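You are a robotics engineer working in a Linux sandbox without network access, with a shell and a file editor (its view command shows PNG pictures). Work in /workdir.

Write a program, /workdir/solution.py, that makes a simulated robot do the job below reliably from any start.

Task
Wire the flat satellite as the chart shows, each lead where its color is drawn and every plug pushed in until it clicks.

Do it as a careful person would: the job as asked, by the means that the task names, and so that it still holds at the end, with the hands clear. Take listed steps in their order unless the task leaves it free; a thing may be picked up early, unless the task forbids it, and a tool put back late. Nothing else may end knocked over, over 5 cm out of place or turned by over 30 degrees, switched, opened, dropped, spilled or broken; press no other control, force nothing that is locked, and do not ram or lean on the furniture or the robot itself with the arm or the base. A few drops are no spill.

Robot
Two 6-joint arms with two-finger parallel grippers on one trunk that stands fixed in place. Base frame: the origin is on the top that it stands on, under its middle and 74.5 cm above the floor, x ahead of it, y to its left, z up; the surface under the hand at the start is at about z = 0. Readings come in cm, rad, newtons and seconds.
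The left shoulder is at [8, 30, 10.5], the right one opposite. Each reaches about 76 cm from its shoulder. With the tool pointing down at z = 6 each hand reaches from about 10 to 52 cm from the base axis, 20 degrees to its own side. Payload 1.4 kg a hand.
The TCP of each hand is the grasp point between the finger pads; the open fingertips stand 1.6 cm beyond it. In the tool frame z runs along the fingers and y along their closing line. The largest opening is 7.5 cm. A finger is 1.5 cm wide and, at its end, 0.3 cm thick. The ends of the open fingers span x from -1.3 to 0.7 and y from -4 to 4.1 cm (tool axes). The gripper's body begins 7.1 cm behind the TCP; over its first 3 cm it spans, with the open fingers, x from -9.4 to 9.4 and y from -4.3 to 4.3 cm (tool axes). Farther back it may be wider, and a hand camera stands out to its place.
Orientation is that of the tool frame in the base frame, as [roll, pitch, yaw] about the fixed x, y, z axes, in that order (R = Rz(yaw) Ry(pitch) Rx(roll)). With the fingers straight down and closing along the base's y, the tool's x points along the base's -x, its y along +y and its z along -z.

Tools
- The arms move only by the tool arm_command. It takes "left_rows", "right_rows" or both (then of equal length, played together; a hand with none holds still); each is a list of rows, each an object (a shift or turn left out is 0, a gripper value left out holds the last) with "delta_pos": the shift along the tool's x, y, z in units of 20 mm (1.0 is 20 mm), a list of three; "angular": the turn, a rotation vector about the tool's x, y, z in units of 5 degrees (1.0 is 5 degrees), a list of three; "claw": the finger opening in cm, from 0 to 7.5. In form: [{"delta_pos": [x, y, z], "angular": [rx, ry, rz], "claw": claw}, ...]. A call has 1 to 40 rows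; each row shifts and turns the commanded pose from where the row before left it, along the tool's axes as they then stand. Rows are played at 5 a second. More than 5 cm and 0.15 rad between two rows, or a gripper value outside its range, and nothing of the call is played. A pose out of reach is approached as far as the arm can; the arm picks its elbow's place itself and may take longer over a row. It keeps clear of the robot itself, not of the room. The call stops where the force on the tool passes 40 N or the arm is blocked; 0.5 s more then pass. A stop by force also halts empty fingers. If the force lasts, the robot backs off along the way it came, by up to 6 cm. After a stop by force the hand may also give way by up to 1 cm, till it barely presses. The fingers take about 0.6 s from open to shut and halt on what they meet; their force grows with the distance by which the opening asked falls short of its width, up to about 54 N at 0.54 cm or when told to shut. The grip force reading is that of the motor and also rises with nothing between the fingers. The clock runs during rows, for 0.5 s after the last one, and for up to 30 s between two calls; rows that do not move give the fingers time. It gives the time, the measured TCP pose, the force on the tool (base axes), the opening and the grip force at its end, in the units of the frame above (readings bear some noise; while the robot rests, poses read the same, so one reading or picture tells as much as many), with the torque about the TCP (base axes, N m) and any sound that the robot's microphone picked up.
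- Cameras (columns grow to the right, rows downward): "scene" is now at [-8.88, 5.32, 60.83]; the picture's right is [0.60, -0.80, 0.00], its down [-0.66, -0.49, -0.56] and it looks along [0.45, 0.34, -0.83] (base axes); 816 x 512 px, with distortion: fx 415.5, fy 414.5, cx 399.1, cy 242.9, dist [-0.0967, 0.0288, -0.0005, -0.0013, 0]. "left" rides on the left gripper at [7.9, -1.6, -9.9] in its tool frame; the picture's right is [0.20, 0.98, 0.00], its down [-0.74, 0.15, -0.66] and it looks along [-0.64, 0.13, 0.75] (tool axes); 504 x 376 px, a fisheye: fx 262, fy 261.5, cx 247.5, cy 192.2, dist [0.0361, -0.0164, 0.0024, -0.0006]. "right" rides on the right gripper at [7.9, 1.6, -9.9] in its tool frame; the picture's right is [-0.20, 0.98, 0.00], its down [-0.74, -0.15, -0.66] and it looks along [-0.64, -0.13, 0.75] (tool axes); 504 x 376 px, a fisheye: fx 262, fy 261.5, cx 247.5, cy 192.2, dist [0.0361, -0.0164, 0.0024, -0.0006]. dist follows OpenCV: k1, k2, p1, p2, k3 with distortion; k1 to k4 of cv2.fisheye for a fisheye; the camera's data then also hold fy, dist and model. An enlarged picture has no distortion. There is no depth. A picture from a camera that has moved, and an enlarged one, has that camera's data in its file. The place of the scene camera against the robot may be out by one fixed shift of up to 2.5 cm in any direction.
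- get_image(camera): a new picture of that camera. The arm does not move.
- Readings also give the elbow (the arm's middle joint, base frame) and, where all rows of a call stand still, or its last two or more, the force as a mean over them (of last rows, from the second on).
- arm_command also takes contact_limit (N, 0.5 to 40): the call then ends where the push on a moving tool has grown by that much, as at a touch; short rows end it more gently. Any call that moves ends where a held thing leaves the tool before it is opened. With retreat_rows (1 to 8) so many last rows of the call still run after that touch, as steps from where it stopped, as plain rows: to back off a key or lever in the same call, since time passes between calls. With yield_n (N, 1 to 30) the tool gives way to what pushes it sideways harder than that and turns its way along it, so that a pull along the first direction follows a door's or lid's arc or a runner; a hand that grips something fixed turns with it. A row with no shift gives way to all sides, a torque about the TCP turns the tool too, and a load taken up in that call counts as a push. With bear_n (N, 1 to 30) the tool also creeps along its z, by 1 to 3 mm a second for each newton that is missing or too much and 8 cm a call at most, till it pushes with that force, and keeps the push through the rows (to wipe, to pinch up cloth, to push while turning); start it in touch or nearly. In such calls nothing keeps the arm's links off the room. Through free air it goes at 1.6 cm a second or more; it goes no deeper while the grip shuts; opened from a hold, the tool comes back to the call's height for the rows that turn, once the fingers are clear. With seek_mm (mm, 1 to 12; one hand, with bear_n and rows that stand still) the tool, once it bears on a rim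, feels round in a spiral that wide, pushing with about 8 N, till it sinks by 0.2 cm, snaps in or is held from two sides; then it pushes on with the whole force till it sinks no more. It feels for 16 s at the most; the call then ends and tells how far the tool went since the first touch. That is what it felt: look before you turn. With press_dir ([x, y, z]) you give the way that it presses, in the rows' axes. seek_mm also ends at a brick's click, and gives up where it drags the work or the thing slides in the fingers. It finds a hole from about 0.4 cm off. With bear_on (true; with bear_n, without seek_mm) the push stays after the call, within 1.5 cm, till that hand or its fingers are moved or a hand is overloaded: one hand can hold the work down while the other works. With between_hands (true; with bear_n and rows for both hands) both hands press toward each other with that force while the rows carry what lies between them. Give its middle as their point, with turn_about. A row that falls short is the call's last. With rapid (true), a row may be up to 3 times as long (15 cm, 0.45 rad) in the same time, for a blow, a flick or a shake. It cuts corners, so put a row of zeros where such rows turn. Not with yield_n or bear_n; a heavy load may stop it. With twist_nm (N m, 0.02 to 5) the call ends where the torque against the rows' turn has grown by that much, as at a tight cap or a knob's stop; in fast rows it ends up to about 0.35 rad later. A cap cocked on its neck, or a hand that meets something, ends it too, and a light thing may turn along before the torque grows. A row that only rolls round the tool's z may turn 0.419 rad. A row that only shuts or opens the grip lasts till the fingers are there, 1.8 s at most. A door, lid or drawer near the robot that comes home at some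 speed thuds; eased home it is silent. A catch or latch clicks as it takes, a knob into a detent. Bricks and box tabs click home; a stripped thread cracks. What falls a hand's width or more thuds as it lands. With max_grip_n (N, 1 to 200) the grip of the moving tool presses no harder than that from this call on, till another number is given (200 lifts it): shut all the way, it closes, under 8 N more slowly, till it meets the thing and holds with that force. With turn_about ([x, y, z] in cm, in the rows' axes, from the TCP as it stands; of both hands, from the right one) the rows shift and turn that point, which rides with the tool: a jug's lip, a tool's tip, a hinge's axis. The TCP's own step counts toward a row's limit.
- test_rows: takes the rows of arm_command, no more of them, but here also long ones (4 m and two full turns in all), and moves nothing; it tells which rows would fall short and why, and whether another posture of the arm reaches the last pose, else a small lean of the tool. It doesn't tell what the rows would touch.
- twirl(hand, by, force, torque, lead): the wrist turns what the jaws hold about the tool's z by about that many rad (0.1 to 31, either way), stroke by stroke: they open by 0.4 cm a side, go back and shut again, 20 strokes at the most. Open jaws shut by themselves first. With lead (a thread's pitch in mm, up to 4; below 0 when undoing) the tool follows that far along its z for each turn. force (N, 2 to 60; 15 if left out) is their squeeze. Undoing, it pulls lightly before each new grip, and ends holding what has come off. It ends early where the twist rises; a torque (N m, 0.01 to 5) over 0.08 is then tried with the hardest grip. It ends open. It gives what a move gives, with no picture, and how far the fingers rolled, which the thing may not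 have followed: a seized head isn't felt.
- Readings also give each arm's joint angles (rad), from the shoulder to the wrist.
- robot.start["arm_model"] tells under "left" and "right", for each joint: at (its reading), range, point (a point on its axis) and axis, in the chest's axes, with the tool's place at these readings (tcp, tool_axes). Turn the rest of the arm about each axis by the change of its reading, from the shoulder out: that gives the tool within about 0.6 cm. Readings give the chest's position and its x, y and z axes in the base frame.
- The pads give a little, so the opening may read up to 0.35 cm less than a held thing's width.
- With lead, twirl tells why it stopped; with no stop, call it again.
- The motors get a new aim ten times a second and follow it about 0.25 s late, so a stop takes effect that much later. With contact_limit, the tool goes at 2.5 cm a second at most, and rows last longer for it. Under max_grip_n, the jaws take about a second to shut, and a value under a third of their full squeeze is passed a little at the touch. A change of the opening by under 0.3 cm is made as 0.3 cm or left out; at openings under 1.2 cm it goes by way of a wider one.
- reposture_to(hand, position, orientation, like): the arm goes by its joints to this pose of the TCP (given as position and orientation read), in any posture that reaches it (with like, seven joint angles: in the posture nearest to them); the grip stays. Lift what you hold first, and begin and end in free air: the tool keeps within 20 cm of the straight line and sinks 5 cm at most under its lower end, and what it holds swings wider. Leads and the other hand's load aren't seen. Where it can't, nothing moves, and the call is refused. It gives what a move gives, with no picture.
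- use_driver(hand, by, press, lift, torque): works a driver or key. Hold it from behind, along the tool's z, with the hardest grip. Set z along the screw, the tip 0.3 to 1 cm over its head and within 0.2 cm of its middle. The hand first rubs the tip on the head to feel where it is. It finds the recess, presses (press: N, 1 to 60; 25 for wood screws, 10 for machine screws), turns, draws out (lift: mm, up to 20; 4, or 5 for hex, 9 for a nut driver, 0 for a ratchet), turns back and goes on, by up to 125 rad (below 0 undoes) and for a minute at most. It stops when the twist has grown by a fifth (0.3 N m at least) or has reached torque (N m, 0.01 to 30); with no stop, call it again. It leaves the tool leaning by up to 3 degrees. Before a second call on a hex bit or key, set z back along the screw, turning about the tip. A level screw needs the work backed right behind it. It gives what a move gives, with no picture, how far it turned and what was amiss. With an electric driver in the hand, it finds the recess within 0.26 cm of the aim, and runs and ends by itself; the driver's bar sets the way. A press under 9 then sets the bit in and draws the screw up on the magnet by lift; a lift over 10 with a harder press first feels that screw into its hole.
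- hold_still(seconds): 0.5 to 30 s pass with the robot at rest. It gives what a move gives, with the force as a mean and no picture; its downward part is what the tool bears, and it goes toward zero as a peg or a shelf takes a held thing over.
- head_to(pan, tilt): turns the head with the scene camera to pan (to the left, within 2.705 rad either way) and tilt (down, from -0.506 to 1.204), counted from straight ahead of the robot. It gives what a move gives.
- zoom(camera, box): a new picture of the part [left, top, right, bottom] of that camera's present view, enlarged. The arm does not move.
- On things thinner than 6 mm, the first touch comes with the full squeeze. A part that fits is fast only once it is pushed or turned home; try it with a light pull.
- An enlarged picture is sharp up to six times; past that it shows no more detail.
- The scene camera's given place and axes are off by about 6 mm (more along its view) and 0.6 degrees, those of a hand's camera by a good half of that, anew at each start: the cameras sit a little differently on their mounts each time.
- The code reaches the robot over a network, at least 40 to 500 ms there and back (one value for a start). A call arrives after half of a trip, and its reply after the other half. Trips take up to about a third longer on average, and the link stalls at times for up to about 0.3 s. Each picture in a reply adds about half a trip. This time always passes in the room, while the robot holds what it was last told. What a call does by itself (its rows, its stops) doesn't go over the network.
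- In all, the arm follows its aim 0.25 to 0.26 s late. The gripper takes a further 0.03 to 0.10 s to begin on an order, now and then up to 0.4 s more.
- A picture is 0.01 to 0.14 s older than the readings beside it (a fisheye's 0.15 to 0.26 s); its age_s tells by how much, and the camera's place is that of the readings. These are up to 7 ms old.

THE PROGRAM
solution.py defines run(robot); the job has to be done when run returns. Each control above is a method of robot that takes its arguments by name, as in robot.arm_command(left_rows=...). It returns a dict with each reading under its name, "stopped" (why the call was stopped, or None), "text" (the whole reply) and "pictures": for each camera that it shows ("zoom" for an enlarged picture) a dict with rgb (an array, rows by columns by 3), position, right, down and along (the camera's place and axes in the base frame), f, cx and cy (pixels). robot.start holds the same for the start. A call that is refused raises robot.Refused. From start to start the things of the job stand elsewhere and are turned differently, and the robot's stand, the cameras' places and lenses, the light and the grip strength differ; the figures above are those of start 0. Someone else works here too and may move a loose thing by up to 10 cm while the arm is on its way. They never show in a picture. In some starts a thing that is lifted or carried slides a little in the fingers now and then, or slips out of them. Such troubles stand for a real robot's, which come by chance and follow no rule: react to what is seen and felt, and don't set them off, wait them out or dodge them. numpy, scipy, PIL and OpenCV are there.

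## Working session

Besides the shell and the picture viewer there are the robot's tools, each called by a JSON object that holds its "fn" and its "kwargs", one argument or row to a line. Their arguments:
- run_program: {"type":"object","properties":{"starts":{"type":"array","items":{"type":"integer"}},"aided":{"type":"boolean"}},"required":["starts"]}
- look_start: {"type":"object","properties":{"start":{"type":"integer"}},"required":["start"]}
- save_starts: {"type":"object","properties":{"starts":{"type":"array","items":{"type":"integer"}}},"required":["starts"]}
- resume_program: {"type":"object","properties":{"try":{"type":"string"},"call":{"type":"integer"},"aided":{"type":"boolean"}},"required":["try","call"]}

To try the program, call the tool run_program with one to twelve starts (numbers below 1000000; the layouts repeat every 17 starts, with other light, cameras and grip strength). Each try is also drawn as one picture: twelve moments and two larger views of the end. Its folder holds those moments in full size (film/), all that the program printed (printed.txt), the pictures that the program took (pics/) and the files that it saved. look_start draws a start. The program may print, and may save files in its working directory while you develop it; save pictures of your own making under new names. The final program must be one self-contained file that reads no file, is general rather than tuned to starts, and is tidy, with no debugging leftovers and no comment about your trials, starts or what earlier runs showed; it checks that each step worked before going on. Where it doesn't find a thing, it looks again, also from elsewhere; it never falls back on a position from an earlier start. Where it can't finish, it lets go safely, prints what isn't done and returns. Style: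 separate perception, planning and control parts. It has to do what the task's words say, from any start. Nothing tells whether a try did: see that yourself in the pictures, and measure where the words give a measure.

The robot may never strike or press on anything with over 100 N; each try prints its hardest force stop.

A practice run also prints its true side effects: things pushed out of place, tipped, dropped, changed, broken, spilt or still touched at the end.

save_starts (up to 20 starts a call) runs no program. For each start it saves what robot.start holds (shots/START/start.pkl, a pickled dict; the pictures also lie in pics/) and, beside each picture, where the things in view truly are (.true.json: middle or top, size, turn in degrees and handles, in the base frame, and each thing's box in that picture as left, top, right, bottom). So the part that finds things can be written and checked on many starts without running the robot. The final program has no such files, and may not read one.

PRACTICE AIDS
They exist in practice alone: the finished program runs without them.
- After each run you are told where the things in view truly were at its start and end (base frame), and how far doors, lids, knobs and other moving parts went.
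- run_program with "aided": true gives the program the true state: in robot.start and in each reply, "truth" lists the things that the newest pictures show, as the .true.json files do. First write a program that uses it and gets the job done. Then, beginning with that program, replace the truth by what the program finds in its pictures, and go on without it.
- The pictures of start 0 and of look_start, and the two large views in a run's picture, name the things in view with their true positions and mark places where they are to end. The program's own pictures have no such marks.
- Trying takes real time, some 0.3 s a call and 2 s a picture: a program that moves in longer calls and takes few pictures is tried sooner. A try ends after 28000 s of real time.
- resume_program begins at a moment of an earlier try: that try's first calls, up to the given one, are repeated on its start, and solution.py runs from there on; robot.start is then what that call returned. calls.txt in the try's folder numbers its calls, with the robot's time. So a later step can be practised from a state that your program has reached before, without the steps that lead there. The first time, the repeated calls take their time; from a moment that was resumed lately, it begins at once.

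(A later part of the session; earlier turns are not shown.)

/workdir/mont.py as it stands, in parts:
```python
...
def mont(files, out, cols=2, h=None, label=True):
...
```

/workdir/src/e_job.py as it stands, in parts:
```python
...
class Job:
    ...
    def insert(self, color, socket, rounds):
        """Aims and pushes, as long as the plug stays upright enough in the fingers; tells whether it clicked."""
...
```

```bash
cd /workdir && cat src/b_perception.py
```

```text
# ======================================================================================================
# Perception
# ======================================================================================================

class View:
    """A picture with its camera."""

    def __init__(self, picture):
        self.rgb = np.ascontiguousarray(picture['rgb'])
        axes = np.array([picture[key] for key in ('right', 'down', 'along')], float).T
        self.pose = Pose(picture['position'], Rotation.from_matrix(axes).as_matrix())
        self.f = np.array([picture['f'], picture.get('fy', picture['f'])], float)
        self.c = np.array([picture['cx'], picture['cy']], float)
        self.model, self.dist = picture.get('model'), np.array(picture.get('dist', []), float)
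        self.size = np.array(self.rgb.shape[1::-1])

    def at(self, pose):
        other = copy.copy(self)
        other.pose = pose
        return other

    def within(self, frame):
        """The same view, with its camera given in that frame."""
        return self.at(frame.inv() @ self.pose)

    def project(self, points):
        local = (np.asarray(points, float) - self.pose.p) @ self.pose.R
        xy, z = local[..., :2], local[..., 2:]
        if self.model == 'fisheye':
            r = np.linalg.norm(xy, axis=-1, keepdims=True) + 1e-9
            angle = np.minimum(np.arctan2(r, z), 1.6)
            return self.c + self.f * xy / r * angle * np.polyval(np.r_[self.dist[::-1], 1], angle ** 2)
        xy = np.clip(xy / np.maximum(z, 1e-3), -2, 2)
        if self.model:
            k1, k2, p1, p2, k3 = self.dist
            x, y = xy[..., 0], xy[..., 1]
            r2 = x * x + y * y
            gain = 1 + r2 * (k1 + r2 * (k2 + r2 * k3))
            xy = np.stack([x * gain + 2 * p1 * x * y + p2 * (r2 + 2 * x * x), y * gain + p1 * (r2 + 2 * y * y) + 2 * p2 * x * y], -1)
        return self.c + self.f * xy

    def rays(self, pixels):
        pixels = np.asarray(pixels, float)
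        flat = ((pixels - self.c) / self.f).reshape(-1, 1, 2)
        if self.model == 'fisheye':
            flat = cv2.fisheye.undistortPoints(flat, np.eye(3), self.dist)
        elif self.model:
            flat = cv2.undistortPoints(flat, np.eye(3), self.dist)
        rays = np.concatenate([flat.reshape(pixels.shape), np.ones(pixels.shape[:-1] + (1,))], -1) @ self.pose.R.T
        return rays / np.linalg.norm(rays, axis=-1, keepdims=True)

    def on_plane(self, pixels, z):
        rays = self.rays(pixels)
        return self.pose.p + rays * (z - self.pose.p[2]) / np.minimum(rays[..., 2:], -1e-3)

    def shows(self, pixels, margin=0):
        return np.all((pixels >= margin) & (pixels <= self.size - 1 - margin), axis=-1)

    def top_view(self, area, scale, z=0.0):
        """The plane at height z, x along the rows and y along the columns; also where it is in the picture."""
        x, y = np.meshgrid(np.arange(area[0], area[1], 1 / scale), np.arange(area[2], area[3], 1 / scale), indexing='ij')
        pixels = self.project(np.stack([x, y, np.full_like(x, z)], -1))
        return sample(self.rgb, pixels), self.shows(pixels)


def sample(image, pixels):
    flat = np.asarray(pixels, np.float32).reshape(-1, pixels.shape[-2], 2)
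    values = cv2.remap(image, flat, None, cv2.INTER_LINEAR, borderMode=cv2.BORDER_REPLICATE)
    return values.reshape(pixels.shape[:-1] + image.shape[2:])


def blur(image, sigma):
    return cv2.GaussianBlur(image, (0, 0), sigma)


def ramp(value, low, high):
    return np.clip((value - low) / (high - low), 0, 1)


def tones(rgb):
    """Brightness and two color differences, on a compressed scale."""
    v = np.log(rgb.astype(np.float32) + 25)
    return np.stack([v.mean(-1), v[..., 0] - v[..., 2], v[..., 1] - (v[..., 0] + v[..., 2]) / 2], -1)


def color_match(rgb, color):
    hue, saturation, value = np.moveaxis(cv2.cvtColor(rgb.astype(np.float32) / 255, cv2.COLOR_RGB2HSV), -1, 0)
    low, high, least = HUES[color]
    off = np.abs((hue - (low + high) / 2 + 180) % 360 - 180) - (high - low) / 2
    return (ramp(-off, -2, 2) * ramp(saturation, least - 0.1, least + 0.05) * ramp(value, 0.03, 0.07)).astype(np.float32)


def darkness(rgb):
    value = rgb.max(-1).astype(np.float32)
    return ramp(value / np.percentile(value, 80), 0.65, 0.35)


def subpixel_peak(score):
    """Row and column of the highest score, and that score; 0 where it lies on the rim."""
    _, peak, _, (col, row) = cv2.minMaxLoc(score)
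    at = np.array([row, col], float)
    if not (0 < row < score.shape[0] - 1 and 0 < col < score.shape[1] - 1):
        return at, 0.0
    for k, (a, b, c) in enumerate((score[row - 1:row + 2, col], score[row, col - 1:col + 2])):
        at[k] += 0.5 * (a - c) / min(a - 2 * b + c, -1e-9)
    return at, peak


def thick_spots(match):
    """Pixels in the middle of the patches of a color and the patches' half widths there, thickest first."""
    mask = cv2.morphologyEx((match > 0.5).astype(np.uint8), cv2.MORPH_CLOSE, np.ones((3, 3), np.uint8))
    half = blur(cv2.distanceTransform(mask, cv2.DIST_L2, 5), 1.0)
    rows, cols = np.nonzero((half >= cv2.dilate(half, np.ones((5, 5), np.uint8))) & (half > 1.5))
    order = np.argsort(-half[rows, cols])
    return np.c_[cols, rows][order].astype(float), half[rows, cols][order] + 0.3


# ------------------------------------------------------------------------------------------ the board

def find_board(view):
    """Rough pose of the board in a wide picture, and how well it matches."""
    scale, area = 3, (0, 80, -45, 65)
    top = tones(blur(view.top_view(area, scale, LID_Z)[0], 0.6))
    x, y = np.meshgrid(np.arange(-10, 19, 1 / scale), np.arange(-22, 23, 1 / scale), indexing='ij')
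    sight = view.pose.p - view.on_plane(view.c, LID_Z)
    best = (None, 0.0)
    for yaw in np.radians(np.arange(-30, 31, 2)):
        u, v, _ = np.moveaxis(np.stack([x, y, 0 * x], -1) @ Rz(yaw), -1, 0)
        drawn = np.full(x.shape + (3,), 135, np.uint8)
        for depth, shade in ((3.0, 0.7), (1.5, 0.7), (0.0, 1.0)):
            du, dv, _ = depth * sight / sight[2] @ Rz(yaw)
            for name, (x0, x1, y0, y1) in BOXES.items():
                drawn[(u - du > x0) & (u - du < x1) & (v - dv > y0) & (v - dv < y1)] = shade * np.array(LID_COLORS[name])
        mask = ((u > -8) & (u < 15) & (v > -18) & (v < 19)).astype(np.float32)
        score = np.nan_to_num(cv2.matchTemplate(top, tones(drawn), cv2.TM_CCOEFF_NORMED, mask=mask), posinf=0)
        _, peak, _, (col, row) = cv2.minMaxLoc(score)
        if peak > best[1]:
            best = (Pose([area[0] + row / scale + 10, area[2] + col / scale + 22, LID_Z], Rz(yaw)), peak)
    return best


def find_ring(view, xy, reach):
    """Middle of the socket's ring near xy and how clear it is, for a view in the board frame."""
    scale, half = 20, 1.5
    top, seen = view.top_view(np.repeat(xy, 2) + np.array([-1, 1, -1, 1]) * (half + reach), scale)
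    if seen.mean() < 0.9:
        return None, 0.0
    gx, gy = np.gradient(blur(tones(top), 1.0), axis=(0, 1))
    xx, cross, yy = (gx * gx).sum(-1), (gx * gy).sum(-1), (gy * gy).sum(-1)
    edges = (np.stack([xx - yy, 2 * cross], -1) / (xx + yy + 1e-4)[..., None]).astype(np.float32)
    u, v = np.meshgrid(*[np.arange(-half, half + 1e-6, 1 / scale)] * 2, indexing='ij')
    r, angle = np.hypot(u, v), np.arctan2(v, u)
    weight = np.exp(-((r - RING_RADIUS) / 0.06) ** 2) + np.exp(-((r - 0.48) / 0.08) ** 2)
    ring = (np.stack([np.cos(2 * angle), np.sin(2 * angle)], -1) * (weight / weight.sum())[..., None]).astype(np.float32)
    at, peak = subpixel_peak(cv2.matchTemplate(edges, ring, cv2.TM_CCORR))
    return np.array(xy) - reach + at / scale, peak


def resect(view, points, pixels, prior, turn_sd):
    """The view moved so that the points fall on the pixels, held lightly to the prior pose; also the misses in cm."""
    points, pixels = np.array(points), np.array(pixels)
    cm = np.linalg.norm(points - view.pose.p, axis=1)[:, None] / view.f

    def placed(x):
        return view.at(Pose(prior.p + x[:3], rotv(x[3:]) @ prior.R))

    def misses(x):
        return (placed(x).project(points) - pixels) * cm

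    x = np.r_[view.pose.p - prior.p, rvec(view.pose.R @ prior.R.T)]
    spread = np.repeat([3.0, turn_sd], 3)
    for soft in (0.2, 0.03):
        x = least_squares(lambda x: np.r_[misses(x).ravel(), 0.02 * x / spread], x, loss='cauchy', f_scale=soft, x_scale=spread).x
    return placed(x), np.linalg.norm(misses(x), axis=1)


def fit_rings(view, board):
    """Exact pose of the bare board in an enlarged scene picture, and the number of rings that agree."""
    seen = view.within(board)
    prior = seen.pose
    for reach in (1.6, 0.3, 0.2):
        rings = [(xy, *find_ring(seen, xy, reach)) for xy in SOCKETS.values()]
        pairs = [(np.r_[xy, 0], seen.project(np.r_[at, 0])) for xy, at, score in rings if score > 0.35]
        if len(pairs) < 6:
            return None, 0
        seen, miss = resect(seen, *zip(*pairs), prior, turn_sd=0.015)
    return view.pose @ seen.pose.inv(), int((miss < 0.06).sum())


class BoardMap:
    """Top view of the lids, by whose lettering any later picture is placed against the board."""

    def __init__(self, view, board):
        self.maps = {scale: self.flatten(view.within(board), 0, scale)[0] for scale in (6, 16)}
        spots = [(x, y) for x0, x1, y0, y1 in BOXES.values() for x in (x0 + 1.3, x0 + 3.0, x1 - 2.4, x1 - 1.3)
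                 for y in np.linspace(y0 + 1.3, y1 - 1.3, int((y1 - y0) / 1.5))]
        self.spots = [spot for spot in spots if np.ptp(self.maps[16][self.window(spot, 16, 16)]) > 0.3]

    @staticmethod
    def flatten(view, pad, scale):
        top, seen = view.top_view(np.array(BOARD_AREA) + np.array([-1, 1, -1, 1]) * pad / scale, 2 * scale)
        return blur(tones(top)[..., 0], 1.6)[::2, ::2].copy(), seen[::2, ::2]

    @staticmethod
    def window(spot, scale, half, pad=0):
        i, j = np.round((np.array(spot) - BOARD_AREA[::2]) * scale).astype(int)
        return np.s_[i - half:i + half + 2 * pad + 1, j - half:j + half + 2 * pad + 1]

    def matches(self, view, scale, half, reach):
        """For each spot in view: its place, and how well it matches at each shift."""
        pad, half = round(reach * scale), round(half * scale)
        top, seen = self.flatten(view, pad, scale)
        for spot in self.spots:
            window = self.window(spot, scale, half, pad)
            valid = cv2.erode(seen[window].astype(np.uint8), np.ones((2 * half + 1,) * 2, np.uint8))[half:-half, half:-half]
            if valid.any():
                patch = self.maps[scale][self.window(spot, scale, half)]
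                yield np.r_[np.round(np.array(spot) * scale) / scale, 0], cv2.matchTemplate(top[window], patch, cv2.TM_CCOEFF_NORMED) * valid

    def locate(self, view, guess, reach):
        """Pose of the board in the frame that the view is given in, and the number of spots that agree."""
        seen = view.within(guess)
        prior = seen.pose
        votes = [blur(cv2.dilate(np.maximum(score - 0.5, 0) ** 2, np.ones((3, 3))), 1.5) for _, score in self.matches(seen, 6, 1.6, reach)]
        if len(votes) < 6:
            return None, 0
        seen = seen.at(prior.moved(np.r_[round(reach * 6) - subpixel_peak(sum(votes))[0], 0] / 6))
        for scale, half, near in ((6, 1.5, 1.0), (6, 1.5, 0.7), (16, 1.1, 0.3), (16, 1.1, 0.2)):
            peaks = [(point, *subpixel_peak(score)) for point, score in self.matches(seen, scale, half, near)]
            pairs = [(point, seen.project(point + np.r_[at - round(near * scale), 0] / scale)) for point, at, peak in peaks if peak > 0.7]
            if len(pairs) < 6:
                return None, 0
            seen, miss = resect(seen, *zip(*pairs), prior, turn_sd=0.06)
        return view.pose @ seen.pose.inv(), int((miss < 0.04).sum())


# ------------------------------------------------------------------------------------------ the chart

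def chart_pose(board, aside=0.0):
    """The chart's face: origin in the middle of its foot, x up the face, y to the left, z toward the reader."""
    return board @ Pose([CHART_FOOT, aside, -LID_Z], Ry(CHART_LEAN - np.pi / 2))


def read_chart(view, board):
    """The two sockets of each color, from the dots at the ends of its line, and how far the chart stands
    to the left of the board; None if the dots are not all plain."""
    scale, area = 10, (2, 32, -35, 35)
    face = blur(view.within(chart_pose(board)).top_view(area, scale)[0], 1.0)
    paper = np.median(face[:200, 250:450].reshape(-1, 3), axis=0)
    face = np.clip(face * (paper.mean() / paper * [1.03, 1, 0.95]) ** 0.7, 0, 255)
    choices = []
    for color in HUES:
        dots = []
        for pixel, half in zip(*thick_spots(color_match(face, color))):
            dot = pixel[::-1] / scale + area[::2]
            if 0.6 < half / scale < 1.5 and all(np.linalg.norm(dot - other[:2]) > 3 for other in dots):
                dots.append((*dot, color))
        choices.append(list(itertools.combinations(dots[:3], 2)))
    places, best = np.array(list(SOCKETS.values())), (1.5, None)
    for pairs in itertools.product(*choices):
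        dots = sorted(sum(pairs, ()), reverse=True)
        dots = [dot for row in (dots[:5], dots[5:]) for dot in sorted(row, key=lambda dot: -dot[1])]
        drawn = np.array([[up, left, 1] for up, left, _ in dots])
        miss = np.abs(drawn @ np.linalg.lstsq(drawn, places, rcond=None)[0] - places).max()
        if miss < best[0]:
            wiring = {color: [name for name, dot in zip(SOCKETS, dots) if dot[2] == color] for color in HUES}
            best = (miss, (wiring, drawn[:, 1].mean() - places[:, 1].mean()))
    return best[1]


# ------------------------------------------------------------------------------------ plugs and fingers

class Outline:
    """Points on a thing's outline in its own frame, each with the way along the outline, the way out, and its part."""

    def __init__(self, pieces):
        rows = [np.broadcast_arrays(*piece[:3], np.full(3, piece[3])) for piece in pieces]
        self.points, self.along, self.out, part = (np.concatenate(column) for column in zip(*rows))
        self.part = part[:, 0]

    def seen(self, view):
        """Pixels and outward unit normals, for a view in the thing's frame."""
        pixels = view.project(self.points)
        along = view.project(self.points + 0.01 * self.along) - pixels
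        normal = along[:, ::-1] * [1, -1] / (np.linalg.norm(along, axis=1, keepdims=True) + 1e-9)
        return pixels, normal * np.sign(((view.project(self.points + 0.01 * self.out) - pixels) * normal).sum(1, keepdims=True))


def find_edges(tone, likeness, pixels, normal, part, reach):
    """How far along each normal the part ends, in pixels, and how clearly."""
    steps, rows = np.arange(-reach - 2.5, reach + 2.6, 0.5), np.arange(len(pixels))
    at = pixels[:, None] + steps[:, None] * normal[:, None]
    tone, like = sample(tone, at), sample(likeness, at)[rows, :, part]
    slope = np.linalg.norm(tone[:, 5:-3] - tone[:, 3:-5], axis=-1)
    score = np.sqrt(slope) * like[:, :-8] * (1 - 0.7 * like[:, 8:]) * np.exp(-0.5 * (steps[4:-4] / reach) ** 2)
    k = score.argmax(1).clip(2, slope.shape[1] - 3)
    k = k + np.array([slope[rows, k + d] for d in (-1, 0, 1)]).argmax(0) - 1
    a, b, c = (slope[rows, k + d] for d in (-1, 0, 1))
    offset = steps[4:-4][k] + 0.5 * np.clip(0.5 * (a - c) / np.minimum(a - 2 * b + c, -1e-6), -1, 1)
    return offset, ramp(score.max(1), 0.03, 0.2)


def robust_loss(z, plain):
    """Cauchy loss and its derivatives, but plain squares for the last few terms."""
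    rho = np.array([np.log1p(z), 1 / (1 + z), -1 / (1 + z) ** 2])
    rho[:, -plain:] = z[-plain:], np.ones(plain), np.zeros(plain)
    return rho


def fit_outline(view, outline_from, place, spread, likeness, reaches, usable=None):
    """The pose place(x) whose outline lies on the picture's edges, x held to 0 within the spread;
    also the share of each part's outline that was found."""
    tone, x = blur(tones(view.rgb), 0.8), np.zeros(len(spread))
    for reach in reaches:
        seen = view.within(place(x))
        outline, scale = outline_from(seen.pose.p), view.f[0] / np.linalg.norm(seen.pose.p)
        pixels, normal = outline.seen(seen)
        offset, weight = find_edges(tone, likeness, pixels, normal, outline.part, max(2.0, round(reach * scale)))
        free = view.shows(pixels, 3) & (usable(pixels) if usable else True)
        noise = 0.5 + 0.015 * scale

        def misses(x):
            return (((view.project(place(x) @ outline.points) - pixels) * normal).sum(1) - offset) / noise

        x = least_squares(lambda x: np.r_[misses(x) * weight * free, x / spread], x, x_scale=spread, max_nfev=30,
                          f_scale=max(1, 0.25 * reach * scale / noise), loss=lambda z: robust_loss(z, len(spread))).x
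    found = (np.abs(misses(x)) < 1.5) * weight
    parts = [free & (outline.part == k) for k in range(likeness.shape[2])]
    return place(x), np.array([found[part].sum() / max(5, part.sum()) for part in parts])


def finger_corners(opening, side):
    return (FINGER + [0, opening / 2, 0]) * [1, side, 1]


def finger_outline(eye, opening):
    pieces = []
    for side in (-1, 1):
        corners = finger_corners(opening, side)
        flat = (corners - eye)[:, :2] / (corners - eye)[:, 2:]
        hull = corners[cv2.convexHull(flat.astype(np.float32) * 1000, returnPoints=False)[:, 0]]
        for a, b in zip(hull, np.roll(hull, 1, 0)):
            if max(a[2], b[2]) > 1:
                points = np.linspace(a, b, 12)[1:-1]
                pieces.append((points[points[:, 2] > -0.5], unit(b - a), unit((a + b) / 2 - corners.mean(0)), 0))
    return Outline(pieces)


def find_fingers(view, opening):
    """Shift of the fingers from their nominal place and the share of their outline found, for a view in the tool frame."""
    outline = finger_outline(view.pose.p, opening)
    normal, light = outline.seen(view)[1], blur(tones(view.rgb)[..., 0], 1.0)
    grid = np.stack(np.meshgrid(*[np.arange(-0.9, 0.91, 0.1)] * 3), -1).reshape(-1, 3)
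    pixels = view.project(outline.points + grid[:, None])
    step = np.clip(sample(light, pixels + 1.5 * normal) - sample(light, pixels - 1.5 * normal), -0.3, 0.3)
    first = grid[step.mean(1).argmax()]
    likeness = np.dstack([0.3 + 0.7 * darkness(blur(view.rgb, 0.8))] * 2)
    pose, found = fit_outline(view, lambda eye: finger_outline(eye, opening), lambda x: Pose(first + x), np.full(3, 0.3), likeness, (0.15, 0.1))
    return pose.p, found[0]


def finger_test(view, opening):
    """Test for pixels that no finger covers, for a view in the tool frame."""
    mask = np.zeros(view.rgb.shape[:2], np.uint8)
    for side in (-1, 1):
        corners = finger_corners(opening, side)
        corners = np.r_[corners, corners[[2, 3, 6, 7]] + np.array([[-2, 0, -2], [0, 0, -2]] * 2)]
        cv2.fillConvexPoly(mask, cv2.convexHull(np.int32(view.project(corners).round())), 1)
    size = int(view.f[0] / 90) | 1
    mask = cv2.dilate(mask, np.ones((size, size), np.uint8)).astype(np.float32)
    return lambda pixels: sample(mask, pixels) < 0.5


def plug_outline(eye):
    """Outline of a plug's body (part 0), pin (1) and strain relief (2) as seen from the eye."""
    far = np.hypot(eye[0], eye[1]) + 1e-9
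    u = np.array([eye[0], eye[1], 0]) / far
    v, pieces = np.cross(UP, u), []

    def radial(angle):
        return np.multiply.outer(np.cos(angle), u) + np.multiply.outer(np.sin(angle), v)

    def sides(z0, z1, r0, r1, count, part):
        t = np.linspace(0, 1, count)[:, None]
        for sign in (-1, 1):
            way = radial(sign * np.arccos(min(r0 / far, 1)))
            pieces.append(((z0 + t * (z1 - z0)) * UP + (r0 + t * (r1 - r0)) * way, UP, way, part))

    def arc(height, radius, angles, end, part):
        pieces.append((height * UP + radius * radial(angles), radial(angles + np.pi / 2), end * UP, part))

    near, hidden = np.linspace(-1.13, 1.13, 13), 0.8 * BODY_R * abs(eye[2]) / far
    sides(-1.1, 1.2, BODY_R, BODY_R, 14, 0)
    sides(BODY_END + 0.1 + min(hidden, 0.8) * (eye[2] < 0), PIN_END - 0.1, PIN_R, PIN_R, 4, 1)
    sides(-BODY_END - 0.2 - min(hidden, 0.6) * (eye[2] > 0), RELIEF_END + 0.1, RELIEF_R[0] - 0.03, RELIEF_R[1] + 0.015, 4, 2)
    arc(PIN_END - 0.05, PIN_R, near[1::2] + np.pi * (eye[2] > PIN_END), 1, 1)
    for end, root in ((1, PIN_R), (-1, RELIEF_R[0])):
        arc(end * BODY_END, root if end * eye[2] > BODY_END else BODY_R, near, end, 0)
    return Outline(pieces)


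def plug_likeness(rgb, color):
    """For each pixel, how like it is to a plug's body, pin and strain relief."""
    rgb = blur(rgb, 0.8)
    match = color_match(rgb, color)
    return np.stack([match, 0.6 * (1 - 0.7 * match), darkness(rgb) * (1 - match)], -1).astype(np.float32)


def best_plug(view, poses, shifts, likeness, usable=None):
    """Of these poses, each tried with these shifts in its own frame, the one that looks most like a plug; also its score."""
    best = (None, -1.0)
    for pose in poses:
        seen = view.within(pose)
        outline = plug_outline(seen.pose.p)
        step = max(1.0, 0.15 * view.f[0] / np.linalg.norm(seen.pose.p)) * outline.seen(seen)[1]
        pixels = seen.project(outline.points + shifts[:, None])
        inside, outside = (sample(likeness, pixels + sign * step)[:, np.arange(len(step)), outline.part] for sign in (-1, 1))
        gain = (inside - 0.7 * outside - 0.3) * np.array([1, 0.5, 0.7])[outline.part]
        score = (gain * view.shows(pixels) * (usable(pixels) if usable else 1)).mean(1)
        ends = sample(likeness, seen.project(np.outer([-3.3, -2.8, -2.0, 2.0, 2.8, 3.3], UP) + shifts[:, None]))
        score += 0.03 * (ends[..., 0] @ [1, 1, 0, -1, -1, -1] + ends[..., 2] @ [0, 0, 2, -1, 0, 0])
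        if score.max() > best[1]:
            best = (Pose(pose @ shifts[score.argmax()], pose.R), score.max())
    return best


def find_held_plug(view, color, opening, angles):
    """Pose of the plug between the fingers and the shares of its outline found, for a view in the tool frame."""
    likeness, usable = plug_likeness(view.rgb, color), finger_test(view, opening)
    shifts = np.array([(x, 0, z) for x in np.arange(-1.2, 1.21, 0.15) for z in np.arange(-1.5, 2.2, 0.15)])
    first, _ = best_plug(view, [Pose([-0.3, 0, 0.7], Ry(angle)) for angle in np.arange(*angles, 0.08)], shifts, likeness, usable)
    return fit_outline(view, plug_outline, lambda x: Pose(first.p + x[:3], Rx(x[3]) @ Ry(x[4]) @ first.R),
                       np.array([0.6, 0.15, 0.6, 0.04, 0.2]), likeness, (0.2, 0.12, 0.07), usable)


def resting_on(board, plug, eye):
    """The plug moved along the line of sight till it touches the lids."""
    ray = unit(plug.p - eye)
    return plug.moved(np.clip(-underside(board.inv() @ plug) / (ray @ board.R[:, 2]), -0.7, 0.7) * ray)


def find_loose_plugs(view, color, room, usable=None):
    """The plugs of a color that lie about, clearest first, each with its score."""
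    likeness = plug_likeness(view.rgb, color)
    shifts = np.array([(0, y, z) for y in (-0.2, 0, 0.2) for z in np.arange(-0.9, 0.91, 0.15)])
    tried, plugs = [room.board @ socket_point(name, BODY_END) for name, seated in room.seated.items() if seated == color], []
    for pixel, half in zip(*thick_spots(likeness[..., 0])):
        ray = view.rays(pixel)
        middle = room.resting_point(view.pose.p, ray)
        if (middle is None or len(tried) > 8 or not 0.38 < half * np.linalg.norm(middle - view.pose.p) / view.f[0] < 1.4
                or any(np.linalg.norm(np.cross(point - view.pose.p, ray)) < 1.3 for point in tried)):
            continue
        tried.append(middle)
        first, score = best_plug(view, [plug_pose(middle, yaw) for yaw in np.arange(0, 2 * np.pi, 0.2)], shifts, likeness, usable)
        if score < 0.12:
            continue
        across = unit(np.cross(ray, UP))
        axes = np.array([across, np.cross(ray, across), ray])
        plug, found = fit_outline(view, plug_outline, lambda x: plug_pose(first.p + x[:3] @ axes, heading(first.R[:, 2]) + x[3], x[4]),
                                  np.array([0.5, 0.5, 0.4, 0.3, 0.08]), likeness, (0.25, 0.15, 0.1), usable)
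        if found[0] > 0.45 and all(np.linalg.norm(plug.p - other.p) > 1.2 for other, _ in plugs):
            plugs.append((plug, score))
    return sorted(plugs, key=lambda plug: -plug[1])


def find_cable(view, color):
    """Points on the table where the picture shows this lead's color."""
    rows, cols = np.nonzero(color_match(view.rgb, color) > 0.5)
    return view.on_plane(np.c_[cols, rows][::4], 0.3) if len(rows) else np.empty((0, 3))


def refine_plug(view, color, guess, usable):
    """Exact pose of a lying plug in an enlarged picture, and the shares of its outline found."""
    likeness, yaw, ray = plug_likeness(view.rgb, color), heading(guess.R[:, 2]), unit(guess.p - view.pose.p)
    shifts = np.array([(0, y, z) for y in np.arange(-0.45, 0.46, 0.15) for z in np.arange(-0.6, 0.61, 0.2)])
    poses = [plug_pose(guess.p + depth * ray, yaw + turn, rise) for depth in (-0.6, 0.6) for turn in (-0.15, 0, 0.15) for rise in (0.3, 0, -0.3, -0.6)]
    first, _ = best_plug(view, poses, shifts, likeness, usable)
    yaw, rise = heading(first.R[:, 2]), np.arcsin(first.R[2, 2])
    return fit_outline(view, plug_outline, lambda x: plug_pose(first.p + x[:3], yaw + x[3], rise + x[4]),
                       np.array([0.7, 0.7, 0.7, 0.2, 0.3]), likeness, (0.3, 0.2, 0.12, 0.07), usable)


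def look_into_socket(view, socket, color):
    """How plainly the socket's bare ring shows, and how plainly a plug stands in it, for a view in the board frame."""
    upright = Pose(socket_point(socket, BODY_END), DOWN)
    shifts = np.array(list(itertools.product((-0.15, 0, 0.15), repeat=3)))
    return find_ring(view, SOCKETS[socket], 0.3)[1], best_plug(view, [upright], shifts, plug_likeness(view.rgb, color))[1]


# ---------------------------------------------------------------------------------------- calibration

def fit_arm(kin, sights, board, board_sd):
    """The arm's joint offsets and the board's pose that best explain the sights, which are pairs of joint
    readings and the tool's pose in the board frame as the hand camera saw it."""
    def board_at(x):
        return Pose([board.p[0] + x[6], board.p[1] + x[7], LID_Z], Rz(heading(board.R[:, 0]) + x[8]))

    spread = np.r_[np.full(6, 0.04), board_sd, board_sd, board_sd / 100]

    def misses(x):
        pairs = [(board_at(x) @ seen, kin.pose(joints + x[:6])) for joints, seen in sights]
        return np.concatenate([np.r_[(a.p - b.p) / 0.15, rvec(a.R @ b.R.T) / 0.008] for a, b in pairs] + [x / spread])

    x = least_squares(misses, np.r_[kin.offsets, 0, 0, 0], x_scale=spread, f_scale=2.0, loss=lambda z: robust_loss(z, 9)).x
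    return x[:6], board_at(x)
```

```bash
cd /workdir && ls runs | tail -15 && ls runs/022_start0* && cat dev/pic.py && cat mont.py && ls dev && nproc
```

```text
021_start2
021_start4
021_start5
021_start7
021_start9
022_start0
022_start1
022_start10
022_start11
022_start14
022_start2
022_start4
022_start5
022_start7
022_start9
calls.txt
ck115.pkl
ck131.pkl
ck14.pkl
ck174.pkl
ck224.pkl
ck286.pkl
ck306.pkl
ck346.pkl
ck386.pkl
ck428.pkl
ck452.pkl
ck480.pkl
ck505.pkl
ck530.pkl
ck556.pkl
ck582.pkl
ck608.pkl
ck63.pkl
ck634.pkl
ck660.pkl
ck686.pkl
ck712.pkl
ck742.pkl
ck768.pkl
ck794.pkl
ck819.pkl
ck845.pkl
ck871.pkl
film
film.png
log.txt
moves.pkl
pics
printed.txt
solution.py
"""pic.py RUN call1 call2 ... -> montage of the pictures taken at (or just before) these calls"""
import sys,glob,os
sys.path.insert(0,'/workdir')
from mont import mont
d=glob.glob('/workdir/runs/'+sys.argv[1])[0]
calls=[l.split() for l in open(d+'/calls.txt')]
pc=[int(c[0]) for c in calls if len(c)>3 and c[3] in('zoom','get_image')]
pics=[p for p in sorted(glob.glob(d+'/pics/*.png'),key=lambda p:int(os.path.basename(p).split('_')[0])) if not os.path.basename(p).startswith('000')]
assert len(pc)==len(pics),(len(pc),len(pics))
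sel=[pics[max(i for i,c in enumerate(pc) if c<=int(a))] for a in sys.argv[2:]]
print(sel); mont(sel,'/workdir/v/a.png',min(3,len(sel)),400 if len(sel)>2 else 560)
import sys, cv2, numpy as np
def mont(files, out, cols=2, h=None, label=True):
    ims=[cv2.imread(f) if isinstance(f,str) else f for f in files]
    if h: ims=[cv2.resize(i,(int(i.shape[1]*h/i.shape[0]),h),interpolation=cv2.INTER_AREA if i.shape[0]>h else cv2.INTER_CUBIC) for i in ims]
    H=max(i.shape[0] for i in ims); W=max(i.shape[1] for i in ims)
    rows=(len(ims)+cols-1)//cols
    o=np.zeros((H*rows,W*cols,3),np.uint8)
    for k,i in enumerate(ims):
        r,c=divmod(k,cols); o[r*H:r*H+i.shape[0],c*W:c*W+i.shape[1]]=i
        if label and isinstance(files[k],str): cv2.putText(o,files[k].split('/')[-1][:-4],(c*W+3,r*H+14),0,0.5,(255,0,255),1)
    cv2.imwrite(out,o)
if __name__=='__main__':
    mont(sys.argv[4:],sys.argv[1],int(sys.argv[2]),int(sys.argv[3]) or None)
__pycache__
boards.pkl
chk.py
ck.py
feas.py
feas2.py
kin.py
lib.py
load.py
percep.py
pic.py
plugs.py
probe_fit.py
probe_fit2.py
probe_other.py
pushstats.py
pushstats2.py
stiff.py
t1.py
t10.py
t11.py
t12.py
t13.py
t2.py
t3.py
t4.py
t5.py
t6.py
t7.py
t8.py
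t9.py
tipstats.py
u1.py
u2.py
u3.py
2
```

```bash
cd /workdir && for s in 0 4 7 9 14 1 2 5 10 11; do echo "== $s"; grep -E "=====|With |While|heard|wall|clicked|Not done|lay" runs/022_start$s/log.txt | cut -c1-110 | head -70 | awk '{printf "%s | ", $0} END {print ""}' | sed -e 's/=========//g' -e 's/The \([a-z]*\) plug clicked into/OK/g' -e 's/With the [a-z]* lead://g' -e "s/\['[A-Z ,']*\]//g" -e 's/real [0-9]*//g' -e 's/, [-0-9.]*)/)/g'; done | cut -c1-2200
```

```text
== 0
24s #14  yellow   | 43s #24 wall (-3.0, 18.2) | OK POWER B. | 114s #63  yellow   | 135s #75 wall (-3.0, 18.2) | OK RADIO POWER. | 207s #115  blue   |  the fingers missed the plug. | 238s #131  blue   | 268s #144 wall (-3.0, -17.0) | OK RADIO LINK. | 323s #174  blue   | 343s #184 wall (-3.0, -17.0) | OK COMPUTER LINK. | 415s #224  orange   | 434s #234 wall (-3.0, 18.2) | OK COMPUTER POWER. | 529s #286  orange   | 550s #297 wall (-3.0, 18.2) |  the plug does not turn upright in this grip. | 559s #301 lay [23.21 46.4   2.63] | 570s #306  orange   | 587s #316 wall (-3.0, -17.0) | OK POWER A. | 645s #346  green   | 667s #358 wall (-3.0, -17.0) | OK SENSOR OUT. | 718s #386  green   | 737s #396 wall (-3.0, -17.0) | OK COMPUTER SUN. | 796s #428  red   |  the left arm stopped in row 3 (left hand): the force on the tool passed its limit at 42 N ( | 841s #452  red   |  the red plug is not where it was seen. | 903s #480  red   |  the red plug is not where it was seen. | 956s #505  red   |  the red plug is not where it was seen. | 1013s #530  red   |  the red plug is not where it was seen. | 1073s #556  red   |  the red plug is not where it was seen. | 1125s #582  red   |  the red plug is not where it was seen. | 1188s #608  red   |  the red plug is not where it was seen. | 1248s #634  red   |  the red plug is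 not where it was seen. | 1309s #660  red   |  the red plug is not where it was seen. | 1368s #686  red   |  the red plug is not where it was seen. | 1430s #712  red   |  the red plug is not where it was seen. | 1501s #742  red   |  the red plug is not where it was seen. | 1566s #768  red   |  the red plug is not where it was seen. | 1628s #794  red   |  the red plug is not where it was seen. | 1686s #819  red   |  the red plug is not where it was seen. | 1752s #845  red   |  the red plug is not where it was seen. | 1815s #871  red   |  the red plug is not where it was seen. | Not done: still open: POWER BAT (red), BATTERY OUT (red). | 
== 4
20s #14  yellow   | 38s #24 wall (-3.0, 18.2) | OK POWER B. | 99s #63  yellow   | 116s #74 wall (-3.0, 18.2) |  the left arm stopped in row 4 (left hand): the held thing left the tool; the commanded p | 135s #85  yellow   | 150s #95 wall (-3.0, 18.2) | OK RADIO POWER. | 194s #123  blue   |  the left arm stopped in row 14 (left hand): the arm was blocked (arm near the robot's body | 197s #124  blue   | 215s #137 wall (-3.0, -17.0) | OK RADIO LINK. | 269s #170  blue   | 289s #182 wall (-3.0, -17.0) |  the plug does not turn upright in this grip. | 296s #186 lay [27.77 -0.04  2.76] | 307s #192  blue   | 321s #203 wall (2.4, -15.3) | OK COMPUTER LINK. | 366s #234  orange   | 382s #244 wall (-3.0, 18.2) | OK COMPUTER POWER. | 470s #309  orange   |  the orange plug is not where it was seen. | 490s #321  orange   |  no orange plug was found where it can be taken. | 539s #354  orange   |  no orange plug was found where it can be taken. | 588s #387  orange   |  the orange plug is not where it was seen. | 610s #399  orange   |  no orange plug was found where it can be taken. | 658s #432  orange   |  no orange plug was found where it can be taken.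 | 706s #465  green   |  the fingers missed the plug. | 723s #477  green   | 743s #488 wall (-3.0, -17.0) | OK SENSOR OUT. | 823s #541  green   | 841s #553 wall (-3.0, -17.0) | OK COMPUTER SUN. | 907s #595  red   | 922s #606 wall (8.4, 18.2) | OK POWER BAT. | 970s #637  red   | 984s #647 wall (-3.0, 18.2) | OK BATTERY OUT. | 1036s #681  orange   |  no orange plug was found where it can be taken. | 1082s #714  orange   |  no orange plug was found where it can be taken. | 1131s #747  orange   |  no orange plug was found where it can be taken. | 1179s #780  orange   |  no orange plug was found where it can be taken. | 1228s #813  orange   |  no orange plug was found where it can be taken. | 1276s #846  orange   |  the orange plug is not where it was seen. | 1314s #873  orange   |  no orange plug was found where it can be taken. | 1360s #906  orange   |  no orange plug was found where it can be taken. | 1409s #939  orange   |  no orange plug was found where it can be taken. | 1458s #972  orange   |  no orange plug was found where it c
== 7
25s #14  yellow   | 47s #24 wall (-3.0, 18.2) | OK POWER B. | 98s #51  yellow   | 117s #61 wall (-3.0, 18.2) | OK RADIO POWER. | 173s #90  blue   | 195s #101 wall (-3.0, -17.0) | OK COMPUTER LINK. | 276s #145  blue   | 304s #160 wall (-3.0, -17.0) | OK RADIO LINK. | 378s #200  orange   | 400s #210 wall (-3.0, 18.2) | OK COMPUTER POWER. | 454s #239  orange   | 474s #249 wall (-3.0, 18.2) | OK POWER A. | 534s #279  green   | 556s #289 wall (-3.0, -17.0) | OK SENSOR OUT. | 609s #317  green   | 632s #329 wall (-3.0, -17.0) | OK COMPUTER SUN. | 692s #359  red   | 714s #370 wall (-3.0, 18.2) | OK BATTERY OUT. | 769s #400  red   |  no red plug was found where it can be taken. | 851s #433  red   |  no red plug was found where it can be taken. | 935s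 #466  red   |  the red plug is not where it was seen. | 992s #491  red   |  the red plug is not where it was seen. | 1011s #498  red   |  no red plug was found where it can be taken. | 1092s #531  red   |  no red plug was found where it can be taken. | 1186s #568  red   |  the red plug is not where it was seen. | 1201s #573  red   |  the red plug is not where it was seen. | 1245s #595  red   |  no red plug was found where it can be taken. | 1329s #628  red   |  no red plug was found where it can be taken. | 1415s #661  red   |  no red plug was found where it can be taken. | 1500s #694  red   |  no red plug was found where it can be taken. | 1597s #731  red   |  no red plug was found where it can be taken. | 1685s #764  red   |  no red plug was found where it can be taken. | 1771s #797  red   |  no red plug was found where it can be taken. | 1858s #830  red   |  no red plug was found where it can be taken. | 1944s #863  red   | 
== 9
22s #14  yellow   | 41s #24 wall (-3.0, 18.2) | OK POWER B. | 88s #51  yellow   | 105s #61 wall (-3.0, 18.2) | OK RADIO POWER. | 157s #90  blue   | 183s #103 wall (-3.0, -17.0) | OK RADIO LINK. | 232s #131  blue   | 252s #142 wall (-3.0, -17.0) | OK COMPUTER LINK. | 362s #207  orange   | 380s #217 wall (-3.0, 18.2) | OK COMPUTER POWER. | 426s #244  orange   | 443s #254 wall (-3.0, -17.0) |  the left arm stopped in row 2 (left hand): the force on the tool passed its limit at 40  | 456s #261 lay [19.83 46.17  2.01] | 470s #267  orange   | 485s #277 wall (-3.0, 18.2) | OK POWER A. | 534s #306  green   | 554s #316 wall (-3.0, -17.0) | OK SENSOR OUT. | 600s #343  green   | 627s #359 wall (-3.0, -17.0) | OK COMPUTER SUN. | 677s #387  red   | 696s #399 lay [31.52 45.52  2.4 ] | 728s #414 wall (-3.0, 18.2) |  the plug does not turn upright in this grip.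 | 736s #418 lay [32.19 46.06  2.44] | 747s #423  red   | 765s #434 wall (-3.0, 18.2) |  the lids are not plain to see. | 828s #472 lay [31.32 45.62  4.74] | 838s #477  red   | 853s #487 wall (-3.0, 18.2) | OK BATTERY OUT. | 926s #528  red   |  the red plug is not where it was seen. | 956s #549  red   |  no red plug was found where it can be taken. | 1022s #582  red   |  the red plug is not where it was seen. | 1032s #586  red   |  no red plug was found where it can be taken. | 1107s #623  red   |  the red plug is not where it was seen. | 1118s #627  red   |  the red plug is not where it was seen. | 1128s #631  red   |  the red plug is not where it was seen. | 1140s #635  red   |  the red plug is not where it was seen. | 1152s #639  red   |  the red plug is not where it was seen. | 1181s #658  red   |  the red plug is not where it was seen. | 1202s #666  red   |  no red plug was found where it can be taken. | 1269s #699  red   |  no red plug was found where it can be taken. | 1329s #732  red   |  the red plug is not where it was seen. | 1338s #736  red   |  no red plug was found where it can be taken. | 1405s #769  red   |  the red plug is not where it was seen. | 
== 14
20s #14  yellow   | 38s #24 wall (-3.0, 18.2) | OK POWER B. | 80s #51  yellow   | 95s #61 wall (-3.0, 18.2) | OK RADIO POWER. | 146s #89  blue   | 171s #103 wall (-3.0, -17.0) | OK RADIO LINK. | 235s #143  blue   | 252s #153 wall (-3.0, -17.0) | OK COMPUTER LINK. | 332s #205  orange   |  the left arm fell short. | 343s #211  orange   | 362s #222 wall (-3.0, 18.2) | OK COMPUTER POWER. | 405s #249  orange   | 421s #259 wall (-3.0, -17.0) |    heard pop |  the plug does not turn upright in this grip. | 444s #273 lay [18.82 46.24  2.28] | 456s #278  orange   | 470s #288 wall (-3.0, 18.2) | OK POWER A. | 513s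 #316  green   | 532s #329 wall (-3.0, -17.0) | OK SENSOR OUT. | 577s #358  green   | 601s #373 wall (-3.0, -17.0) |  the plug does not turn upright in this grip. | 608s #377 lay [12.4   2.34  3.07] | 617s #382  green   | 633s #393 wall (-3.0, -17.0) | OK COMPUTER SUN. | 684s #424  red   | 700s #435 wall (-3.0, 18.2) | OK BATTERY OUT. | 772s #485  red   | 811s #503 lay [30.5  45.53  2.31] | 844s #518 wall (-3.0, 18.2) | OK POWER BAT. | 
== 1
20s #14  yellow   | 45s #27 wall (-3.0, 18.2) | OK POWER B. | 88s #54  yellow   |  the fingers missed the plug. | 106s #68  yellow   | 124s #80 wall (-3.0, 18.2) | OK RADIO POWER. | 189s #121  blue   | 213s #135 wall (-3.0, -17.0) |  the plug does not turn upright in this grip. | 220s #139 lay [21.76  5.17  2.63] | 230s #144  blue   | 245s #155 wall (2.4, -15.3) | OK COMPUTER LINK. | 286s #183  blue   | 309s #198 wall (2.4, -15.3) | OK RADIO LINK. | 352s #226  orange   | 368s #236 wall (-3.0, 18.2) | OK POWER A. | 412s #264  orange   | 428s #275 wall (-3.0, 18.2) | OK COMPUTER POWER. | 488s #314  green   | 507s #327 wall (-3.0, -17.0) | OK SENSOR OUT. | 558s #358  green   | 574s #369 wall (-3.0, -17.0) |  the plug does not turn upright in this grip. | 582s #373 lay [21.85  5.02  2.61] | 591s #378  green   | 606s #389 wall (-3.0, -17.0) | OK COMPUTER SUN. | 670s #430  red   |  the left arm stopped in row 1 (left hand): the force on the tool passed its limit at 40 N ( | 686s #442  red   | 701s #452 wall (-3.0, 18.2) | OK BATTERY OUT. | 845s #549  red   | 861s #560 wall (-3.0, 18.2) | OK POWER BAT. | 
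== 2
23s #14  yellow   |  a pose is out of reach. | 62s #40  yellow   | 95s #66 lay [29.21 51.68  1.9 ] | 120s #80 wall (-3.0, 18.2) | OK POWER B. | 174s #109  yellow   | 195s #122 lay [41.03 45.04  1.86] | 224s #136 wall (-3.0, 18.2) | OK RADIO POWER. | 282s #166  blue   | 302s #178 wall (-3.0, -17.0) | OK COMPUTER LINK. | 354s #207  blue   | 376s #220 wall (-3.0, -17.0) | OK RADIO LINK. | 439s #252  orange   | 458s #262 wall (-3.0, 18.2) | OK COMPUTER POWER. | 510s #290  orange   | 527s #300 wall (-3.0, 18.2) | OK POWER A. | 583s #329  green   | 602s #340 wall (-3.0, -17.0) | OK SENSOR OUT. | 650s #367  green   | 680s #382 lay [19.93  6.61  2.05] | 709s #396 wall (-3.0, -17.0) | OK COMPUTER SUN. | 778s #436  red   | 796s #447 wall (-3.0, 18.2) | OK BATTERY OUT. | 882s #497  red   | 900s #508 wall (-3.0, 18.2) | OK POWER BAT. | 
== 5
21s #14  yellow   | 42s #26 wall (-3.0, 18.2) | OK POWER B. | 91s #55  yellow   | 108s #66 wall (-3.0, 18.2) |  the plug does not turn upright in this grip. | 114s #70 lay [38.9  45.92  2.45] | 126s #76  yellow   | 142s #87 wall (-3.0, 18.2) | OK RADIO POWER. | 194s #116  blue   | 220s #131 wall (-3.0, -17.0) |  the plug does not turn upright in this grip. | 227s #135 lay [22.45  2.56  2.68] | 236s #140  blue   | 251s #150 wall (2.4, -15.3) | OK COMPUTER LINK. | 297s #179  blue   | 333s #197 lay [19.04  3.42  3.07] | 360s #211 wall (2.4, -15.3) | OK RADIO LINK. | 416s #244  orange   | 433s #255 wall (-3.0, 18.2) | OK POWER A. | 488s #286  orange   | 504s #297 wall (-3.0, 18.2) |  the plug does not turn upright in this grip. | 510s #301 lay [31.95 45.58  2.63] | 520s #306  orange   | 544s #322 wall (-3.0, 18.2) |  the plug does not turn upright in this grip. | 552s #326 lay [31.81 45.52  2.44] | 562s #331  orange   | 584s #346 wall (-3.0, 18.2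) |  the plug does not turn upright in this grip. | 590s #350 lay [32.03 45.61  2.78] | 600s #355  orange   | 627s #368 wall (2.4, -15.3) |  the plug does not turn upright in this grip. | 634s #372 lay [31.93 45.71  3.01] | 646s #377  orange   | 661s #387 wall (-3.0, 18.2) | OK COMPUTER POWER. | 708s #416  green   | 728s #429 wall (-3.0, -17.0) | OK SENSOR OUT. | 773s #457  green   | 790s #468 wall (-3.0, -17.0) | OK COMPUTER SUN. | 839s #498  red   |  the left arm stopped in row 1 (left hand): the force on the tool passed its limit at 40 N ( | 856s #510  red   |  the left arm fell short. | 868s #516  red   | 886s #526 wall (-3.0, 18.2) | OK BATTERY OUT. | 931s #553  red   | 947s #563 wall (-3.0, 18.2) | OK POWER BAT. | 
== 10
22s #14  yellow   | 42s #26 wall (-3.0, 18.2) | OK POWER B. | 110s #65  yellow   | 125s #75 wall (-3.0, 18.2) | OK RADIO POWER. | 176s #104  blue   | 204s #121 lay [18.54  3.04  2.13] | 230s #136 wall (-3.0, -17.0) | OK COMPUTER LINK. | 281s #167  blue   | 304s #181 wall (-3.0, -17.0) | OK RADIO LINK. | 354s #210  orange   | 372s #221 wall (-3.0, 18.2) | OK COMPUTER POWER. | 498s #301  orange   | 515s #311 wall (-3.0, 18.2) | OK POWER A. | 564s #339  green   | 584s #352 wall (-3.0, -17.0) | OK SENSOR OUT. | 632s #381  green   | 652s #394 wall (-3.0, -17.0) |  the plug does not turn upright in this grip. | 660s #398 lay [21.79  2.79  2.5 ] | 669s #403  green   | 685s #414 wall (-3.0, -17.0) | OK COMPUTER SUN. | 741s #446  red   | 758s #457 wall (-3.0, 18.2) | OK BATTERY OUT. | 807s #486  red   | 824s #497 wall (-3.0, 18.2) |  the plug is not plain to see in the fingers. | 831s #501 lay [31.88 45.44  2.52] | 842s #506  red   | 860s #518 wall (-3.0, 18.2) | OK POWER BAT. | 
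== 11
20s #14  yellow   | 40s #25 wall (-3.0, 18.2) | OK POWER B. | 85s #53  yellow   | 108s #67 lay [38.77 44.83  2.11] | 134s #81 wall (-3.0, 18.2) | OK RADIO POWER. | 184s #110  blue   | 203s #122 wall (-3.0, -17.0) | OK COMPUTER LINK. | 301s #188  blue   | 322s #202 wall (-3.0, -17.0) | OK RADIO LINK. | 374s #233  orange   | 390s #243 wall (-3.0, 18.2) | OK POWER A. | 438s #272  orange   | 454s #282 wall (-3.0, 18.2) | OK COMPUTER POWER. | 499s #310  green   | 518s #321 wall (-3.0, -17.0) | OK SENSOR OUT. | 583s #362  green   | 602s #374 wall (-3.0, -17.0) | OK COMPUTER SUN. | 664s #414  red   | 679s #424 wall (-3.0, 18.2) | OK BATTERY OUT. | 727s #453  red   | 744s #464 wall (-3.0, 18.2) |  the plug does not turn upright in this grip. | 750s #468 lay [30.87 45.6   2.21] | 760s #473  red   | 776s #484 wall (-3.0, 18.2) | OK POWER BAT. | 
```

```bash
cd /workdir && ls shots/0 shots/0/pics 2>/dev/null; cat dev/load.py; cat dev/chk.py | head -50; python3 - <<'E'
import sys; sys.path.insert(0,'/workdir')
from mont import mont
import glob
fs=[glob.glob(f'/workdir/shots/{s}/**/*scene.png',recursive=True)[0] for s in (0,4,7,9)]
mont(fs,'/workdir/v/a.png',2,512)
E
```

```text
shots/0:
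pics
start.pkl

shots/0/pics:
000_left.json
000_left.png
000_left.true.json
000_right.json
000_right.png
000_right.true.json
000_scene.json
000_scene.png
000_scene.true.json
import glob,types,sys,pickle,json,time,numpy as np,cv2
np.set_printoptions(precision=2,suppress=True,linewidth=200)
def source(): return ''.join(open(f).read() for f in sorted(glob.glob('/workdir/src/[a-y]_*.py')))
open('/tmp/sol.py','w').write(source()); sys.path.insert(0,'/tmp'); sys.path.insert(0,'/workdir')
import sol
from sol import *
def shot(s): return pickle.load(open(f'/workdir/shots/{s}/start.pkl','rb'))
def things(s,cam='scene'): return json.load(open(f'/workdir/shots/{s}/pics/000_{cam}.true.json'))['things']
from load import *
st=shot(0); kin=Kinematics(st['arm_model']['left'],np.array(st['chest position'])); kr=Kinematics(st['arm_model']['right'],np.array(st['chest position']))
boards=pickle.load(open('boards.pkl','rb'))
PARK=PARKED['left']
for s in range(17):
    b=Pose(boards[s][0],boards[s][1]); room=Room(b); out=[]
    ts=[t for t in things(s) if t['name'].endswith('plug')]
    for t in ts:
        plug=plug_pose(t['centre'],np.radians(t['yaw']-90)); t0=time.time()
        g=plan_grasp(kin,room,plug); arm='L'
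        if g is None: g=plan_grasp(kr,room,plug); arm='R'
        t1=time.time()
        r=g and plan_route(kin if arm=='L' else kr,room,PARKED['left' if arm=='L' else 'right'],g.hover(kin if arm=='L' else kr),OPEN)
        if g is None or not g.direct or arm=='R' or r is None or g.cost>2: out.append(f"{t['name']} {t['centre']} yaw {t['yaw']-90:.0f} {arm} {g and g.style} route {r and len(r)} {t1-t0:.1f}s {time.time()-t1:.1f}s")
    print(s,b.p,len(ts)); [print('    ',o) for o in out]
```

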